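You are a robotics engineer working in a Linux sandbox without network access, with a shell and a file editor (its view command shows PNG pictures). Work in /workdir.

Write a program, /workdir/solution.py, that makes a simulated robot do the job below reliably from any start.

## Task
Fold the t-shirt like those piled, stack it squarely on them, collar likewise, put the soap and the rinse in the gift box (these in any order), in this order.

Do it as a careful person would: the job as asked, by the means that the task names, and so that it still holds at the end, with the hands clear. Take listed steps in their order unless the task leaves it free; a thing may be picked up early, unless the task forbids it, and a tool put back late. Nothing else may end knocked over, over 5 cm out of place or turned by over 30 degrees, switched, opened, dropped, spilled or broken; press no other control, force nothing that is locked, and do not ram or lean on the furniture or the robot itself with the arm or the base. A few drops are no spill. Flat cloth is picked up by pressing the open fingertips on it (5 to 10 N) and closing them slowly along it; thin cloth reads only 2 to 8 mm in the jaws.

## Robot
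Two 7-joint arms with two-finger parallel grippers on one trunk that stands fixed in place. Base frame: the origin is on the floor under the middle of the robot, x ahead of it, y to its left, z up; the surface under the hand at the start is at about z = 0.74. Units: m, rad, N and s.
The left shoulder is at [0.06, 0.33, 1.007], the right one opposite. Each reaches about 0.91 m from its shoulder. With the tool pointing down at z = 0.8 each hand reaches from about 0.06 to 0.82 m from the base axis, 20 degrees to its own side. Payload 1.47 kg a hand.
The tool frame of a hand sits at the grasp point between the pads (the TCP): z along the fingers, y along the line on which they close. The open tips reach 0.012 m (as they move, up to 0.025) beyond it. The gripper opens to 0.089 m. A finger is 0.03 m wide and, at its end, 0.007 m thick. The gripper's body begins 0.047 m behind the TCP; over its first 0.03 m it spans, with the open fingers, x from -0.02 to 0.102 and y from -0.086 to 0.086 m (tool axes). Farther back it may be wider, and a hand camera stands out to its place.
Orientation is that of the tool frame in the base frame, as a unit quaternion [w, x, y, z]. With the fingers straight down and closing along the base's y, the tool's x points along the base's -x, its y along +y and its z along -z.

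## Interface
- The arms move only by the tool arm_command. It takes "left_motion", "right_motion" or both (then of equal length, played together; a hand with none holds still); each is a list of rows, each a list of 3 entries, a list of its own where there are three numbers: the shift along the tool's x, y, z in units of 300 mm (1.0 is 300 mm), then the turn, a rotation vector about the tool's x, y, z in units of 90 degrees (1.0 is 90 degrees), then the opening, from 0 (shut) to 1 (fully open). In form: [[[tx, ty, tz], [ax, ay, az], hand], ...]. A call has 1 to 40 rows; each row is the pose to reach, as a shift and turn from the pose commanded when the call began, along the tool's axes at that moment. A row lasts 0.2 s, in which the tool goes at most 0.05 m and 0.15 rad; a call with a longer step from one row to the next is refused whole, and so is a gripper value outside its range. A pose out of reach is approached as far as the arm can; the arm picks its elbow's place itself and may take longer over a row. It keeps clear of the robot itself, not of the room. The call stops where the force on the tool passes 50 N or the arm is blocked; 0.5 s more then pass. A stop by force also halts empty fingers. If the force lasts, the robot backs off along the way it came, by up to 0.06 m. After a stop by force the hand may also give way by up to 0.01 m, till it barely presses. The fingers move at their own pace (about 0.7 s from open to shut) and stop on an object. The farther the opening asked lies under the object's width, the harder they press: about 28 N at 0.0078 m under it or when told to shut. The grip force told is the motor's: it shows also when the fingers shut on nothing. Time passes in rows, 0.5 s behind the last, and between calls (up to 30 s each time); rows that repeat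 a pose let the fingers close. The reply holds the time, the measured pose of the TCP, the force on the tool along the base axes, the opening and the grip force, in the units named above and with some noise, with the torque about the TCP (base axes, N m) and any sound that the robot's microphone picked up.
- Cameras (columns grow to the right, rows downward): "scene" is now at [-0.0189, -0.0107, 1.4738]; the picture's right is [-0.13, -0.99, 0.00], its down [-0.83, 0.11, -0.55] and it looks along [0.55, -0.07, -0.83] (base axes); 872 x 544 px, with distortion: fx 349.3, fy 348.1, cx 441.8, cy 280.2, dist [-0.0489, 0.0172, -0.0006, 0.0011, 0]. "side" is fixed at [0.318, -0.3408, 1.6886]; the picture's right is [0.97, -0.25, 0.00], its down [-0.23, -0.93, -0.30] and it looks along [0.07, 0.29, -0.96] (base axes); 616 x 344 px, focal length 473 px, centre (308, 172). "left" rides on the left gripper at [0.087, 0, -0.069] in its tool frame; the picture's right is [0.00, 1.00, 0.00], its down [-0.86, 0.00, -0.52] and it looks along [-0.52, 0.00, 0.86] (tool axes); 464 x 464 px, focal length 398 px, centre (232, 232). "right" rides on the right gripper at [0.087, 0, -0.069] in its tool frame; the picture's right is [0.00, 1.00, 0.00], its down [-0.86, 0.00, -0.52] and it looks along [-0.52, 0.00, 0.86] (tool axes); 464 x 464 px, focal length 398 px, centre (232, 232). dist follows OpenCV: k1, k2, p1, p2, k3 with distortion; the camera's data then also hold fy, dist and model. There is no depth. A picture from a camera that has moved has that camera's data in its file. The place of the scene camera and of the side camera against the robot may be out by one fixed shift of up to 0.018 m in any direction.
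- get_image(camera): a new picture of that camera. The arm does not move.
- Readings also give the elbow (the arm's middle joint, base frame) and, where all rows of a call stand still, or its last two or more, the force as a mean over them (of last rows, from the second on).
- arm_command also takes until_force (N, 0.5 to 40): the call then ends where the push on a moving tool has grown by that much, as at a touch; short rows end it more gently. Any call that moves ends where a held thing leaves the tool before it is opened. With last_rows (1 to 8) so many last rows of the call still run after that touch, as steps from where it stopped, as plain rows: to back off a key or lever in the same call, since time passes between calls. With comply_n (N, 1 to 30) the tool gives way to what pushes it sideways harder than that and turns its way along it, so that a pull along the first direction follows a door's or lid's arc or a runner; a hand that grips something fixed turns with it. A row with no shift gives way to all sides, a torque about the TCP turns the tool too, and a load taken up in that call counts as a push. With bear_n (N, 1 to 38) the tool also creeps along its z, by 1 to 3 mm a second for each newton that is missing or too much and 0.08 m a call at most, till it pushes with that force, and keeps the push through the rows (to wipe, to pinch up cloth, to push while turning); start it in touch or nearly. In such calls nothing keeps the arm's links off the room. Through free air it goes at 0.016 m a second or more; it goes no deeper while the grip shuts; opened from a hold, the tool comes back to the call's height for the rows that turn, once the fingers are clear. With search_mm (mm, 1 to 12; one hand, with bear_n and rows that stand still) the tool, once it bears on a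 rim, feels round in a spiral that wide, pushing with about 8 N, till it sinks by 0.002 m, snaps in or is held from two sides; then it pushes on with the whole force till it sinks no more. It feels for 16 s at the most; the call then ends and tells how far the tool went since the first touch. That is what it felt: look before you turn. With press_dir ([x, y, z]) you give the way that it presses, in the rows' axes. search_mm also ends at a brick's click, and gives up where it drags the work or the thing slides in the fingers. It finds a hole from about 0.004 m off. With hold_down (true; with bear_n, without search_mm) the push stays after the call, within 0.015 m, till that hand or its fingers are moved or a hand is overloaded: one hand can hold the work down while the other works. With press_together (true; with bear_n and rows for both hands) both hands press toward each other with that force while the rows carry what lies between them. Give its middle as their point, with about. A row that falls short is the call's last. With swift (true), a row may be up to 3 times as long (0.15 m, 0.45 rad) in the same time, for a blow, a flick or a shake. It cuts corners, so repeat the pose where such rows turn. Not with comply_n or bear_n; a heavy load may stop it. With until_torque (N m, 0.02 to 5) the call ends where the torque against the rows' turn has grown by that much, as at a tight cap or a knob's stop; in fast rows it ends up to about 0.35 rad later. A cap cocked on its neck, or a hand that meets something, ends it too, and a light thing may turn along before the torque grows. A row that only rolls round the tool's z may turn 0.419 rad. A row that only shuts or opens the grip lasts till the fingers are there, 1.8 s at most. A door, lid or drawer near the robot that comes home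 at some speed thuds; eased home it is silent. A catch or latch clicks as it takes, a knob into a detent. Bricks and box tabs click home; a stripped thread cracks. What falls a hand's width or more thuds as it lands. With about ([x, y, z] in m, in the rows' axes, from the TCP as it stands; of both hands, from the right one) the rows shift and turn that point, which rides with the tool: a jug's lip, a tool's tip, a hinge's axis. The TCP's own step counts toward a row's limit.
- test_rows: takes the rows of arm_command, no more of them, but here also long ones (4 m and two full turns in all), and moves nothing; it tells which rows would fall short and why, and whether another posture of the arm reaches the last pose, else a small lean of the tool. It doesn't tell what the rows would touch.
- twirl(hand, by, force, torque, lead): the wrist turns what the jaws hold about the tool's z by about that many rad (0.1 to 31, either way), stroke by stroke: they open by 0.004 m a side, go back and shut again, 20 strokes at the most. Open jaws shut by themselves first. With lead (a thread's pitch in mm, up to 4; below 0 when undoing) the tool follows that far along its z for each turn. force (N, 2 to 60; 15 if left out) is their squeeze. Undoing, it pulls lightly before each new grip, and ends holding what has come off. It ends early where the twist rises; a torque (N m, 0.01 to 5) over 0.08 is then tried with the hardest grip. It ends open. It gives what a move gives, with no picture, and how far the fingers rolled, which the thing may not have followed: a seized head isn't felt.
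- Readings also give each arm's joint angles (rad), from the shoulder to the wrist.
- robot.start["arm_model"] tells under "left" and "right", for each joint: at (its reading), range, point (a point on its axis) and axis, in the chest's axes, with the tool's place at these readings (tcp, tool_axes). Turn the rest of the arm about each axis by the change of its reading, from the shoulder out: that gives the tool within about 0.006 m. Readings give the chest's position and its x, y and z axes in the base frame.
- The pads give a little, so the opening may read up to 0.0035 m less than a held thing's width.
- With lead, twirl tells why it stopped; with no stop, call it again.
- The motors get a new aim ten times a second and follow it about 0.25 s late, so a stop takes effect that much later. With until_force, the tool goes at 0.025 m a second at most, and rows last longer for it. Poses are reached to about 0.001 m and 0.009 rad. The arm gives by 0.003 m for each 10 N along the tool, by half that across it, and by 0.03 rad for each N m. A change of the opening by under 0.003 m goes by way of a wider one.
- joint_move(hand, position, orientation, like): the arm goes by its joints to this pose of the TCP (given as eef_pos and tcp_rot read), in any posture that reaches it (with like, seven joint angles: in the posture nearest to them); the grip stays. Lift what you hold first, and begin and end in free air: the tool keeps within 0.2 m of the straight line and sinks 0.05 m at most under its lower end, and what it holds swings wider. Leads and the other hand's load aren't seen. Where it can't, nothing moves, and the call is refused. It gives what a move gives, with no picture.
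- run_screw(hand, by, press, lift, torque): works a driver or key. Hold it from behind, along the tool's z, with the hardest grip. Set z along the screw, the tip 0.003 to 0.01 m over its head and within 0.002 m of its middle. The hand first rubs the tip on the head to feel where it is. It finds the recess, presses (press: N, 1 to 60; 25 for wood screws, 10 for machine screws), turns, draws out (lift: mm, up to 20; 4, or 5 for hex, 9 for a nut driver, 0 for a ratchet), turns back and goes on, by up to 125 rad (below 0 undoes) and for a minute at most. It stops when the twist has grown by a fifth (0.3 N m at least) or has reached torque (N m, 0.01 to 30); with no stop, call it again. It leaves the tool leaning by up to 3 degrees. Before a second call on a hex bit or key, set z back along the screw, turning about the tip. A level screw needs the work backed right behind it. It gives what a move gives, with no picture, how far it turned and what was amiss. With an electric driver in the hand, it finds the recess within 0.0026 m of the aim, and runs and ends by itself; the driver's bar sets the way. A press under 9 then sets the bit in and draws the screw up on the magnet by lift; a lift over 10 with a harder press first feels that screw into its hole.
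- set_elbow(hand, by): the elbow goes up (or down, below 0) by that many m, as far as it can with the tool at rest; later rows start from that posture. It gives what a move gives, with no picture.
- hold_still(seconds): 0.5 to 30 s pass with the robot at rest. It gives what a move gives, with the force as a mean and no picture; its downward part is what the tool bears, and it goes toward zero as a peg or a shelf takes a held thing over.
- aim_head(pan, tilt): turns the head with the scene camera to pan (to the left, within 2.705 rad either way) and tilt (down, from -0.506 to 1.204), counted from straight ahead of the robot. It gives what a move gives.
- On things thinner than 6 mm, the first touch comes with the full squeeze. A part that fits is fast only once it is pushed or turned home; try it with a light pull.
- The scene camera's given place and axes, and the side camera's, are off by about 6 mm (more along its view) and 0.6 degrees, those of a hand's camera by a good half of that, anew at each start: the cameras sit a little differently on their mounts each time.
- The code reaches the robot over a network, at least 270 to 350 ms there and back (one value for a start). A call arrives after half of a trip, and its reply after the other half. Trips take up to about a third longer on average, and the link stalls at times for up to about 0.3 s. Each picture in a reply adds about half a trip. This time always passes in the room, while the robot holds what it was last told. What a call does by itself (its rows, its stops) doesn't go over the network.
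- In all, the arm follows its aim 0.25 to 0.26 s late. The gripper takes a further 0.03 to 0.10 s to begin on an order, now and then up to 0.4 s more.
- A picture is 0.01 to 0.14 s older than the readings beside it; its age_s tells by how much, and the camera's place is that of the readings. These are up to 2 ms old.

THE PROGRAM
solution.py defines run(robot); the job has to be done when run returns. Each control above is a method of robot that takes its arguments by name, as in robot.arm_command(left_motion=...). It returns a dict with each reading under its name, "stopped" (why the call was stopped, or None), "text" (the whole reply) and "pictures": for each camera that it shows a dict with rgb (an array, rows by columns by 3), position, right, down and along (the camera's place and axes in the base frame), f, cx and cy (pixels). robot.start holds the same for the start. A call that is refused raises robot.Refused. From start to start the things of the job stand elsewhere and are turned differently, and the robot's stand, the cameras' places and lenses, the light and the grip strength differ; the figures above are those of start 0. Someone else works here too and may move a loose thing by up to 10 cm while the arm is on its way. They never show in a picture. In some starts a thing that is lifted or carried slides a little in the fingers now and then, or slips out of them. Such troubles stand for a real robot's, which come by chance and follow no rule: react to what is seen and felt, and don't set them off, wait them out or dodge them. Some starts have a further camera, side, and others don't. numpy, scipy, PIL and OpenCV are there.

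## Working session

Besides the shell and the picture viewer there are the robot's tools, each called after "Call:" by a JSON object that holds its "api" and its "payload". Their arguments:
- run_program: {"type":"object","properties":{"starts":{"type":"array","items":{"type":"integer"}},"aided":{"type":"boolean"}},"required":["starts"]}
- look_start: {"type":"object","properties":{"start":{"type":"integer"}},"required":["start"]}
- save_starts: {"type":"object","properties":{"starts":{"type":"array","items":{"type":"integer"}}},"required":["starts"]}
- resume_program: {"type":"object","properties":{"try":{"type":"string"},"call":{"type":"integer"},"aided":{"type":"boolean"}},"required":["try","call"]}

Start 0 reads:
t: 0.0
left_eef_pos: [0.4608, 0.0423, 0.9821]
left_tcp_rot: [0.0, 0.0, 1.0, 0.0]
left_contact_force: [1.0, 0.4, 0.1]
left_moment: [0.01, 0.0, 0.01]
left_finger_gap: 0.0887
left_finger_force: 0.1
left_joint angles: [0.471, 0.07, 0.155, 1.915, -0.012, 1.157, -2.51]
left_elbow: [0.1217, 0.2879, 1.293]
right_eef_pos: [0.456, -0.4571, 1.1073]
right_tcp_rot: [0.001, -0.001, 1.0, 0.0]
right_contact_force: [-0.4, -0.1, -0.4]
right_moment: [0.0, 0.03, -0.04]
right_finger_gap: 0.0887
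right_finger_force: 0.1
right_joint angles: [-1.175, -0.288, 0.724, 1.852, 0.19, 1.508, 2.658]
right_elbow: [0.0738, -0.275, 1.2999]
chest position: [-0.0001, 0.0001, 1.0069]
chest axes: [[1.0, 0.0004, 0.0], [-0.0004, 1.0, 0.0], [0.0, 0.0, 1.0]]
head pan, tilt: [-0.129, 0.986]
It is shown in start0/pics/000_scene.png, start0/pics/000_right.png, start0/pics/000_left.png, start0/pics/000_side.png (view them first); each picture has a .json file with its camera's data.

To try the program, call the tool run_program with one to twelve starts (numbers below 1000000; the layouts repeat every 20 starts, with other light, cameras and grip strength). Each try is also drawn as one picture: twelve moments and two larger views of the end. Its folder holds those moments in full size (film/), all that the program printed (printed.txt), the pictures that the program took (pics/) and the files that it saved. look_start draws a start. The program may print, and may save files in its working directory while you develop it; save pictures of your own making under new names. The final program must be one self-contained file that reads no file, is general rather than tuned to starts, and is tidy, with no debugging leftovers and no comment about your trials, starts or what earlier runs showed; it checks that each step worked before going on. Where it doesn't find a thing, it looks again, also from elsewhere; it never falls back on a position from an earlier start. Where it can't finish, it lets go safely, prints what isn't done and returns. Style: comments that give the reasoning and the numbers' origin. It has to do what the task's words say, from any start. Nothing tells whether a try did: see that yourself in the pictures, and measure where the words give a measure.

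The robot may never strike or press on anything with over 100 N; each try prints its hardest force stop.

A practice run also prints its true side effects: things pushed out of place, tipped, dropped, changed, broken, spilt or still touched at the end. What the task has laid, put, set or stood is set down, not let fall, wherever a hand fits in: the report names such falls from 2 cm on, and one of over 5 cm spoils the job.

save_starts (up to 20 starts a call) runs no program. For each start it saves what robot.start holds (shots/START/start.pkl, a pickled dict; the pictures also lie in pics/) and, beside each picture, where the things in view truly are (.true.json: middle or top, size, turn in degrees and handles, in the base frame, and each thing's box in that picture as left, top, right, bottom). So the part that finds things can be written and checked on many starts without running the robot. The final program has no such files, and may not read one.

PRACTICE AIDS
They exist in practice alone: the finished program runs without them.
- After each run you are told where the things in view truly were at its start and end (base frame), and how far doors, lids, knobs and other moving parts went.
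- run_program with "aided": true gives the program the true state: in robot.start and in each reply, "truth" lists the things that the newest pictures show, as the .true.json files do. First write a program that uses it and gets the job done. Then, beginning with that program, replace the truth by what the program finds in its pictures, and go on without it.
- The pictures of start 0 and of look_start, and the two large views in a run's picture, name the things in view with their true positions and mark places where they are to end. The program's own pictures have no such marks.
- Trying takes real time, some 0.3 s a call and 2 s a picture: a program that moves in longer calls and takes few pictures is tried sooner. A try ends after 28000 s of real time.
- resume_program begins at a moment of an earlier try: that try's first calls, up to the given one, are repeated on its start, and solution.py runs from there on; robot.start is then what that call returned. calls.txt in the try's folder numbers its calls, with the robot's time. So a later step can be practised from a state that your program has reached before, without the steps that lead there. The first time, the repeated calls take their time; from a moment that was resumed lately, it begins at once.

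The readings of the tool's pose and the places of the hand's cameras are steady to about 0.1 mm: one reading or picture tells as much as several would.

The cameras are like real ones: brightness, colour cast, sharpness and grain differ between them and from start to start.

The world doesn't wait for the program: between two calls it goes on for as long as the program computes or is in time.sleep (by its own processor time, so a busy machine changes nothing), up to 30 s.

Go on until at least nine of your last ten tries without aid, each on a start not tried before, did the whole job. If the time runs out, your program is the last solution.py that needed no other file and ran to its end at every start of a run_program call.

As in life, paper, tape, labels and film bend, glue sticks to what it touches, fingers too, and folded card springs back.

```bash
cd /workdir; ls -laR . | head -60; cat start0/pics/*.json; nproc; free -g; python3 -c "import cv2, scipy, numpy; print(cv2.__version__, scipy.__version__, numpy.__version__)"
```

```text
.:
total 16
drwxr-xr-x  4 agent agent 4096 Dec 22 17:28 .
drwxr-xr-x 22 root  root  4096 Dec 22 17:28 ..
drwxr-xr-x  2 agent agent 4096 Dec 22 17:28 pics
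drwxr-xr-x  3 agent agent 4096 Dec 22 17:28 start0

./pics:
total 8
drwxr-xr-x 2 agent agent 4096 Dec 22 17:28 .
drwxr-xr-x 4 agent agent 4096 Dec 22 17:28 ..

./start0:
total 12
drwxr-xr-x 3 agent agent 4096 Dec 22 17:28 .
drwxr-xr-x 4 agent agent 4096 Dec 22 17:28 ..
drwxr-xr-x 2 agent agent 4096 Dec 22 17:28 pics

./start0/pics:
total 1300
drwxr-xr-x 2 agent agent   4096 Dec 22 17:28 .
drwxr-xr-x 3 agent agent   4096 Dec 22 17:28 ..
-rw-r--r-- 1 agent agent    195 Jan  1  1970 000_left.json
-rw-r--r-- 1 agent agent 237060 Jan  1  1970 000_left.png
-rw-r--r-- 1 agent agent    197 Jan  1  1970 000_right.json
-rw-r--r-- 1 agent agent 228667 Jan  1  1970 000_right.png
-rw-r--r-- 1 agent agent    278 Jan  1  1970 000_scene.json
-rw-r--r-- 1 agent agent 547286 Jan  1  1970 000_scene.png
-rw-r--r-- 1 agent agent    196 Jan  1  1970 000_side.json
-rw-r--r-- 1 agent agent 290070 Jan  1  1970 000_side.png
{"position": [0.375, 0.0426, 1.0509], "right": [-0.0009, 1.0, -0.0018], "down": [0.8562, 0.0017, 0.5166], "along": [0.5166, -0.001, -0.8562], "f": 398.4, "cx": 232.0, "cy": 232.0, "age_s": 0.098}{"position": [0.3691, -0.4575, 1.1768], "right": [-0.0013, 1.0, -0.0018], "down": [0.8557, 0.002, 0.5175], "along": [0.5175, -0.0009, -0.8557], "f": 398.4, "cx": 232.0, "cy": 232.0, "age_s": 0.083}{"position": [-0.0189, -0.0107, 1.4738], "right": [-0.1278, -0.9918, 0.0], "down": [-0.827, 0.1065, -0.552], "along": [0.5475, -0.0705, -0.8338], "f": 349.3, "cx": 441.8, "cy": 280.2, "fy": 348.1, "dist": [-0.0489, 0.0172, -0.0006, 0.0011, 0], "model": "radial", "age_s": 0.075}{"position": [0.318, -0.3408, 1.6886], "right": [0.9693, -0.246, 0.0], "down": [-0.235, -0.9257, -0.2964], "along": [0.0729, 0.2873, -0.9551], "f": 472.6, "cx": 308.0, "cy": 172.0, "age_s": 0.086}2
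               total        used        free      shared  buff/cache   available
Mem:               3           0           3           0           0           3
Swap:              0           0           0
4.12.0 1.16.1 2.3.5
```

View /workdir/start0/pics/000_scene.png

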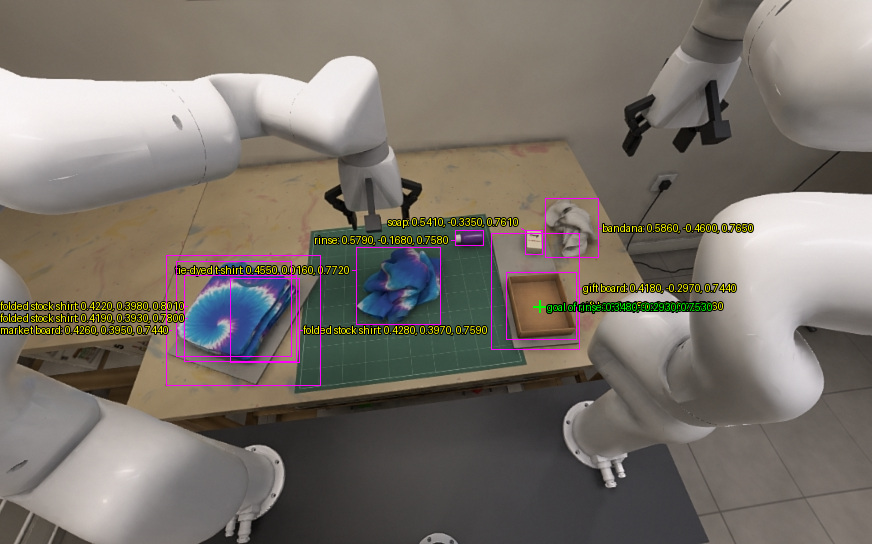

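View /workdir/start0/pics/000_side.png

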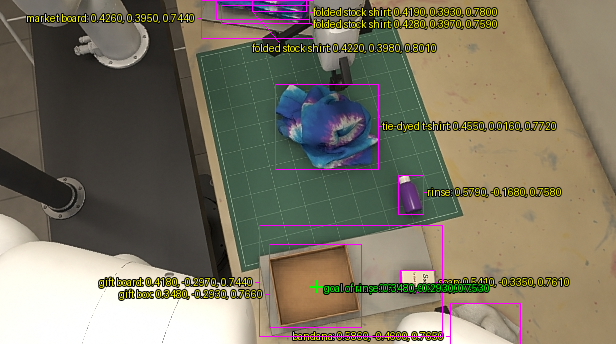

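View /workdir/start0/pics/000_left.png

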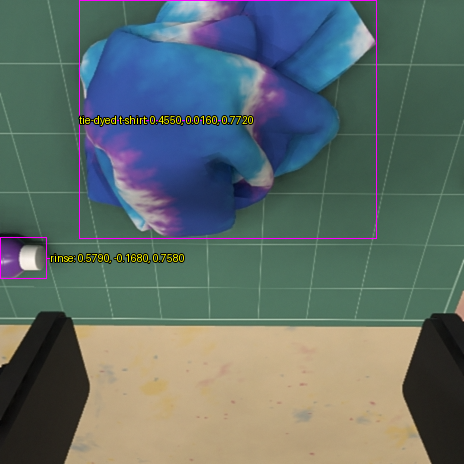

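View /workdir/start0/pics/000_right.png

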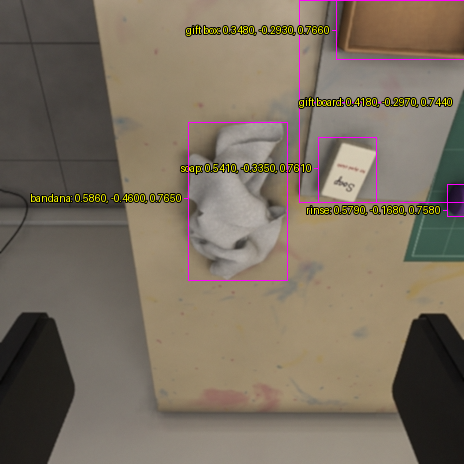

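Call:
{"api": "save_starts", "payload": {"starts": [0,1,2,3,4,5,6,7,8,9,10,11,12,13,14,15,16,17,18,19]}}

```text
shots/0: start.pkl, pics/000_scene.true.json, pics/000_right.true.json, pics/000_left.true.json, pics/000_side.true.json
shots/1: start.pkl, pics/000_scene.true.json, pics/000_right.true.json, pics/000_left.true.json, pics/000_side.true.json
shots/2: start.pkl, pics/000_scene.true.json, pics/000_right.true.json, pics/000_left.true.json, pics/000_side.true.json
shots/3: start.pkl, pics/000_scene.true.json, pics/000_right.true.json, pics/000_left.true.json, pics/000_side.true.json
shots/4: start.pkl, pics/000_scene.true.json, pics/000_right.true.json, pics/000_left.true.json, pics/000_side.true.json
shots/5: start.pkl, pics/000_scene.true.json, pics/000_right.true.json, pics/000_left.true.json, pics/000_side.true.json
shots/6: start.pkl, pics/000_scene.true.json, pics/000_right.true.json, pics/000_left.true.json, pics/000_side.true.json
shots/7: start.pkl, pics/000_scene.true.json, pics/000_right.true.json, pics/000_left.true.json, pics/000_side.true.json
shots/8: start.pkl, pics/000_scene.true.json, pics/000_right.true.json, pics/000_left.true.json, pics/000_side.true.json
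shots/9: start.pkl, pics/000_scene.true.json, pics/000_right.true.json, pics/000_left.true.json, pics/000_side.true.json
shots/10: start.pkl, pics/000_scene.true.json, pics/000_right.true.json, pics/000_left.true.json, pics/000_side.true.json
shots/11: start.pkl, pics/000_scene.true.json, pics/000_right.true.json, pics/000_left.true.json, pics/000_side.true.json
shots/12: start.pkl, pics/000_scene.true.json, pics/000_right.true.json, pics/000_left.true.json, pics/000_side.true.json
shots/13: start.pkl, pics/000_scene.true.json, pics/000_right.true.json, pics/000_left.true.json, pics/000_side.true.json
shots/14: start.pkl, pics/000_scene.true.json, pics/000_right.true.json, pics/000_left.true.json, pics/000_side.true.json
shots/15: start.pkl, pics/000_scene.true.json, pics/000_right.true.json, pics/000_left.true.json, pics/000_side.true.json
shots/16: start.pkl, pics/000_scene.true.json, pics/000_right.true.json, pics/000_left.true.json, pics/000_side.true.json
shots/17: start.pkl, pics/000_scene.true.json, pics/000_right.true.json, pics/000_left.true.json, pics/000_side.true.json
shots/18: start.pkl, pics/000_scene.true.json, pics/000_right.true.json, pics/000_left.true.json, pics/000_side.true.json
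shots/19: start.pkl, pics/000_scene.true.json, pics/000_right.true.json, pics/000_left.true.json, pics/000_side.true.json
```

Call:
{"api": "look_start", "payload": {"start": 1}}

```text
t: 0.0
left_eef_pos: [0.4476, 0.1175, 1.0495]
left_tcp_rot: [0.0, 0.0, 1.0, 0.0]
left_contact_force: [0.2, 0.5, 1.0]
left_moment: [0.0, 0.0, -0.01]
left_finger_gap: 0.0889
left_finger_force: 0.0
left_joint angles: [0.475, -0.127, 0.026, 1.943, 0.003, 1.326, -2.642]
left_elbow: [0.0738, 0.3215, 1.3027]
right_eef_pos: [0.3794, -0.2643, 1.0925]
right_tcp_rot: [0.0, -0.001, 1.0, 0.0]
right_contact_force: [-0.7, -0.2, -0.1]
right_moment: [0.0, -0.01, -0.01]
right_finger_gap: 0.0889
right_finger_force: 0.0
right_joint angles: [1.293, -0.77, -0.7, 2.128, -0.466, 1.642, -2.429]
right_elbow: [0.0475, -0.5098, 1.2462]
chest position: [-0.0001, 0.0001, 1.0071]
chest axes: [[1.0, 0.0004, 0.0], [-0.0004, 1.0, 0.0], [0.0, 0.0, 1.0]]
head pan, tilt: [-0.223, 0.956]
pictures: runs/002_start1/pics/000_scene.png, runs/002_start1/pics/000_right.png, runs/002_start1/pics/000_left.png, runs/002_start1/pics/000_side.png
```

```bash
cd /workdir; ls shots/0 shots/0/pics; cat shots/0/pics/000_scene.true.json; echo; python3 -c "
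import pickle
d=pickle.load(open('shots/0/start.pkl','rb'))
for k,v in d.items():
    if k=='pictures':
        for c,p in v.items(): print(c,{a:(b.shape if a=='rgb' else b) for a,b in p.items()})
    else: print(k,':',v)
"; pip list 2>/dev/null; which gcc g++ cc clang; lscpu | head -30
```

```text
shots/0:
pics
start.pkl

shots/0/pics:
000_left.json
000_left.png
000_left.true.json
000_right.json
000_right.png
000_right.true.json
000_scene.json
000_scene.png
000_scene.true.json
000_side.json
000_side.png
000_side.true.json
{"time_s": 0.0, "things": [{"name": "tie-dyed t-shirt", "centre": [0.455, 0.016, 0.772], "corners": [[0.356, 0.06, 0.742], [0.526, -0.083, 0.744], [0.556, -0.035, 0.744], [0.407, 0.133, 0.748]], "top_z": 0.851, "own_corners": [[0.534, 0.021, 0.741], [0.462, 0.012, 0.741], [0.406, 0.114, 0.741], [0.51, -0.061, 0.741]], "lies_open": 0.21, "neck": [0.371, 0.038, 0.745], "box": [356, 247, 440, 324]}, {"name": "soap", "centre": [0.541, -0.335, 0.761], "size": [0.04, 0.062, 0.024], "yaw": -105.0, "tilt": 0, "foot_top_z": [0.749, 0.773], "box": [525, 230, 542, 254]}, {"name": "gift box", "top": [0.348, -0.293, 0.753], "size": [0.119, 0.144], "yaw": -93.0}, {"name": "rinse", "centre": [0.579, -0.168, 0.758], "size": [0.036, 0.036, 0.073], "yaw": 179.0, "tilt": 90, "foot_top_z": [0.732, 0.783], "box": [455, 230, 483, 245]}, {"name": "bandana", "centre": [0.586, -0.46, 0.765], "corners": [[0.492, -0.407, 0.747], [0.52, -0.503, 0.772], [0.708, -0.466, 0.741], [0.666, -0.413, 0.741]], "top_z": 0.816, "own_corners": [[0.565, -0.48, 0.741], [0.492, -0.407, 0.747], [0.572, -0.509, 0.765], [0.708, -0.466, 0.741]], "lies_open": 0.17, "box": [545, 198, 598, 257]}, {"name": "gift board", "centre": [0.418, -0.297, 0.744], "size": [0.15, 0.33, 0.009], "yaw": -93.0, "tilt":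 0, "foot_top_z": [0.74, 0.749], "box": [491, 233, 579, 349]}, {"name": "folded stock shirt", "centre": [0.422, 0.398, 0.801], "size": [0.189, 0.229, 0.021], "yaw": -114.0, "tilt": 0, "foot_top_z": [0.79, 0.811], "box": [176, 261, 291, 356]}, {"name": "gift box", "centre": [0.348, -0.293, 0.766], "size": [0.125, 0.15, 0.035], "yaw": -93.0, "tilt": 0, "foot_top_z": [0.749, 0.784], "box": [506, 272, 576, 339]}, {"name": "folded stock shirt", "centre": [0.419, 0.393, 0.78], "size": [0.189, 0.229, 0.021], "yaw": -113.0, "tilt": 0, "foot_top_z": [0.77, 0.791], "box": [184, 275, 296, 361]}, {"name": "folded stock shirt", "centre": [0.428, 0.397, 0.759], "size": [0.189, 0.229, 0.021], "yaw": -115.0, "tilt": 0, "foot_top_z": [0.747, 0.771], "box": [230, 278, 299, 362]}, {"name": "market board", "centre": [0.426, 0.395, 0.744], "size": [0.235, 0.29, 0.009], "yaw": -114.0, "tilt": 0, "foot_top_z": [0.74, 0.749], "box": [166, 255, 320, 385]}]}
stopped : None
text : t: 0.0
left_eef_pos: [0.4608, 0.0423, 0.9821]
left_tcp_rot: [0.0, 0.0, 1.0, 0.0]
left_contact_force: [1.0, 0.4, 0.1]
left_moment: [0.01, 0.0, 0.01]
left_finger_gap: 0.0887
left_finger_force: 0.1
left_joint angles: [0.471, 0.07, 0.155, 1.915, -0.012, 1.157, -2.51]
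left_elbow: [0.1217, 0.2879, 1.293]
right_eef_pos: [0.456, -0.4571, 1.1073]
right_tcp_rot: [0.001, -0.001, 1.0, 0.0]
right_contact_force: [-0.4, -0.1, -0.4]
right_moment: [0.0, 0.03, -0.04]
right_finger_gap: 0.0887
right_finger_force: 0.1
right_joint angles: [-1.175, -0.288, 0.724, 1.852, 0.19, 1.508, 2.658]
right_elbow: [0.0738, -0.275, 1.2999]
chest position: [-0.0001, 0.0001, 1.0069]
chest axes: [[1.0, 0.0004, 0.0], [-0.0004, 1.0, 0.0], [0.0, 0.0, 1.0]]
head pan, tilt: [-0.129, 0.986]
t : 0.0
left_eef_pos : [0.4608, 0.0423, 0.9821]
left_tcp_rot : [0.0, 0.0, 1.0, 0.0]
left_contact_force : [1.0, 0.4, 0.1]
left_moment : [0.01, 0.0, 0.01]
left_finger_gap : 0.0887
left_finger_force : 0.1
left_joint angles : [0.471, 0.07, 0.155, 1.915, -0.012, 1.157, -2.51]
left_elbow : [0.1217, 0.2879, 1.293]
right_eef_pos : [0.456, -0.4571, 1.1073]
right_tcp_rot : [0.001, -0.001, 1.0, 0.0]
right_contact_force : [-0.4, -0.1, -0.4]
right_moment : [0.0, 0.03, -0.04]
right_finger_gap : 0.0887
right_finger_force : 0.1
right_joint angles : [-1.175, -0.288, 0.724, 1.852, 0.19, 1.508, 2.658]
right_elbow : [0.0738, -0.275, 1.2999]
chest position : [-0.0001, 0.0001, 1.0069]
chest axes : [[1.0, 0.0004, 0.0], [-0.0004, 1.0, 0.0], [0.0, 0.0, 1.0]]
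head pan, tilt : [-0.129, 0.986]
scene {'position': array([-0.0189, -0.0107,  1.4738]), 'right': array([-0.1278, -0.9918,  0.    ]), 'down': array([-0.827 ,  0.1065, -0.552 ]), 'along': array([ 0.5475, -0.0705, -0.8338]), 'f': 349.3, 'cx': 441.8, 'cy': 280.2, 'fy': 348.1, 'dist': array([-0.0489,  0.0172, -0.0006,  0.0011,  0.    ]), 'model': 'radial', 'age_s': 0.075, 'rgb': (544, 872, 3)}
right {'position': array([ 0.3691, -0.4575,  1.1768]), 'right': array([-0.0013,  1.    , -0.0018]), 'down': array([0.8557, 0.002 , 0.5175]), 'along': array([ 0.5175, -0.0009, -0.8557]), 'f': 398.4, 'cx': 232.0, 'cy': 232.0, 'age_s': 0.083, 'rgb': (464, 464, 3)}
left {'position': array([0.375 , 0.0426, 1.0509]), 'right': array([-9.0e-04,  1.0e+00, -1.8e-03]), 'down': array([0.8562, 0.0017, 0.5166]), 'along': array([ 0.5166, -0.001 , -0.8562]), 'f': 398.4, 'cx': 232.0, 'cy': 232.0, 'age_s': 0.098, 'rgb': (464, 464, 3)}
side {'position': array([ 0.318 , -0.3408,  1.6886]), 'right': array([ 0.9693, -0.246 ,  0.    ]), 'down': array([-0.235 , -0.9257, -0.2964]), 'along': array([ 0.0729,  0.2873, -0.9551]), 'f': 472.6, 'cx': 308.0, 'cy': 172.0, 'age_s': 0.086, 'rgb': (344, 616, 3)}
arm_model : {'left': {'at': [0.47106, 0.07034, 0.15621, 1.91463, -0.01187, 1.1575, -2.50943], 'range': [[-3.05433, 3.05433], [-2.02458, 2.05949], [-3.05433, 3.05433], [-0.05236, 3.15905], [-3.05433, 3.05433], [-1.65806, 3.10669], [-3.05433, 3.05433]], 'point': [[0.06, 0.33, 0.0], [0.06, 0.33, 0.0], [0.0783, 0.3207, 0.2923], [0.1207, 0.2899, 0.2886], [0.3995, 0.087, 0.222], [0.3995, 0.087, 0.222], [0.4609, 0.0422, 0.125]], 'axis': [[0.0, 0.0, -1.0], [0.4539, 0.8911, 0.0], [-0.0626, 0.0319, -0.9975], [0.5866, 0.8098, -0.0109], [-0.7391, 0.5408, 0.4017], [0.5905, 0.807, 0.0], [0.0, 0.0, 1.0]], 'slides': [False, False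, False, False, False, False, False], 'tcp': [0.4609, 0.0422, -0.0248], 'tool_axes': [[-1.0, -0.0004, 0.0], [-0.0004, 1.0, 0.0], [0.0, 0.0, -1.0]]}, 'right': {'at': [-1.17391, -0.28833, 0.72484, 1.85162, 0.19042, 1.50866, 2.65883], 'range': [[-3.05433, 3.05433], [-2.02458, 2.05949], [-3.05433, 3.05433], [-0.05236, 3.15905], [-3.05433, 3.05433], [-1.65806, 3.10669], [-3.05433, 3.05433]], 'point': [[0.06, -0.33, 0.0], [0.06, -0.33, 0.0], [0.0278, -0.2532, 0.2809], [0.0745, -0.2745, 0.2921], [0.3883, -0.4221, 0.3471], [0.3883, -0.4221, 0.3471], [0.4558, -0.4573, 0.2501]], 'axis': [[0.0, 0.0, 1.0], [0.9223, 0.3865, 0.0], [-0.1099, 0.2622, 0.9587], [0.4448, 0.8756, -0.1885], [0.8845, -0.4625, -0.0613], [0.4634, 0.8861, 0.0004], [0.0009, -0.0001, -1.0]], 'slides': [False, False, False, False, False, False, False], 'tcp': [0.4559, -0.4573, 0.1003], 'tool_axes': [[-1.0, -0.0009, -0.0009], [-0.0009, 1.0, -0.0001], [0.0009, -0.0001, -1.0]]}}which: no gcc in (/usr/local/sbin:/usr/local/bin:/usr/sbin:/usr/bin:/sbin:/bin)
which: no g++ in (/usr/local/sbin:/usr/local/bin:/usr/sbin:/usr/bin:/sbin:/bin)
which: no cc in (/usr/local/sbin:/usr/local/bin:/usr/sbin:/usr/bin:/sbin:/bin)
which: no clang in (/usr/local/sbin:/usr/local/bin:/usr/sbin:/usr/bin:/sbin:/bin)
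bash: lscpu: command not found
```

```bash
cd /workdir; mkdir -p v; python3 -c "
import cv2,numpy as np
for g in range(5):
    ims=[cv2.imread(f'shots/{i}/pics/000_scene.png') for i in range(g*4,g*4+4)]
    print([i.shape for i in ims])
    ims=[cv2.resize(i,(872,544)) for i in ims]
    cv2.imwrite(f'v/sc{g}.png',np.vstack([np.hstack(ims[:2]),np.hstack(ims[2:])]))
"
```

```text
[(544, 872, 3), (544, 872, 3), (544, 872, 3), (544, 872, 3)]
[(544, 872, 3), (544, 872, 3), (544, 872, 3), (544, 872, 3)]
[(544, 872, 3), (544, 872, 3), (544, 872, 3), (544, 872, 3)]
[(544, 872, 3), (544, 872, 3), (544, 872, 3), (544, 872, 3)]
[(544, 872, 3), (544, 872, 3), (544, 872, 3), (544, 872, 3)]
```

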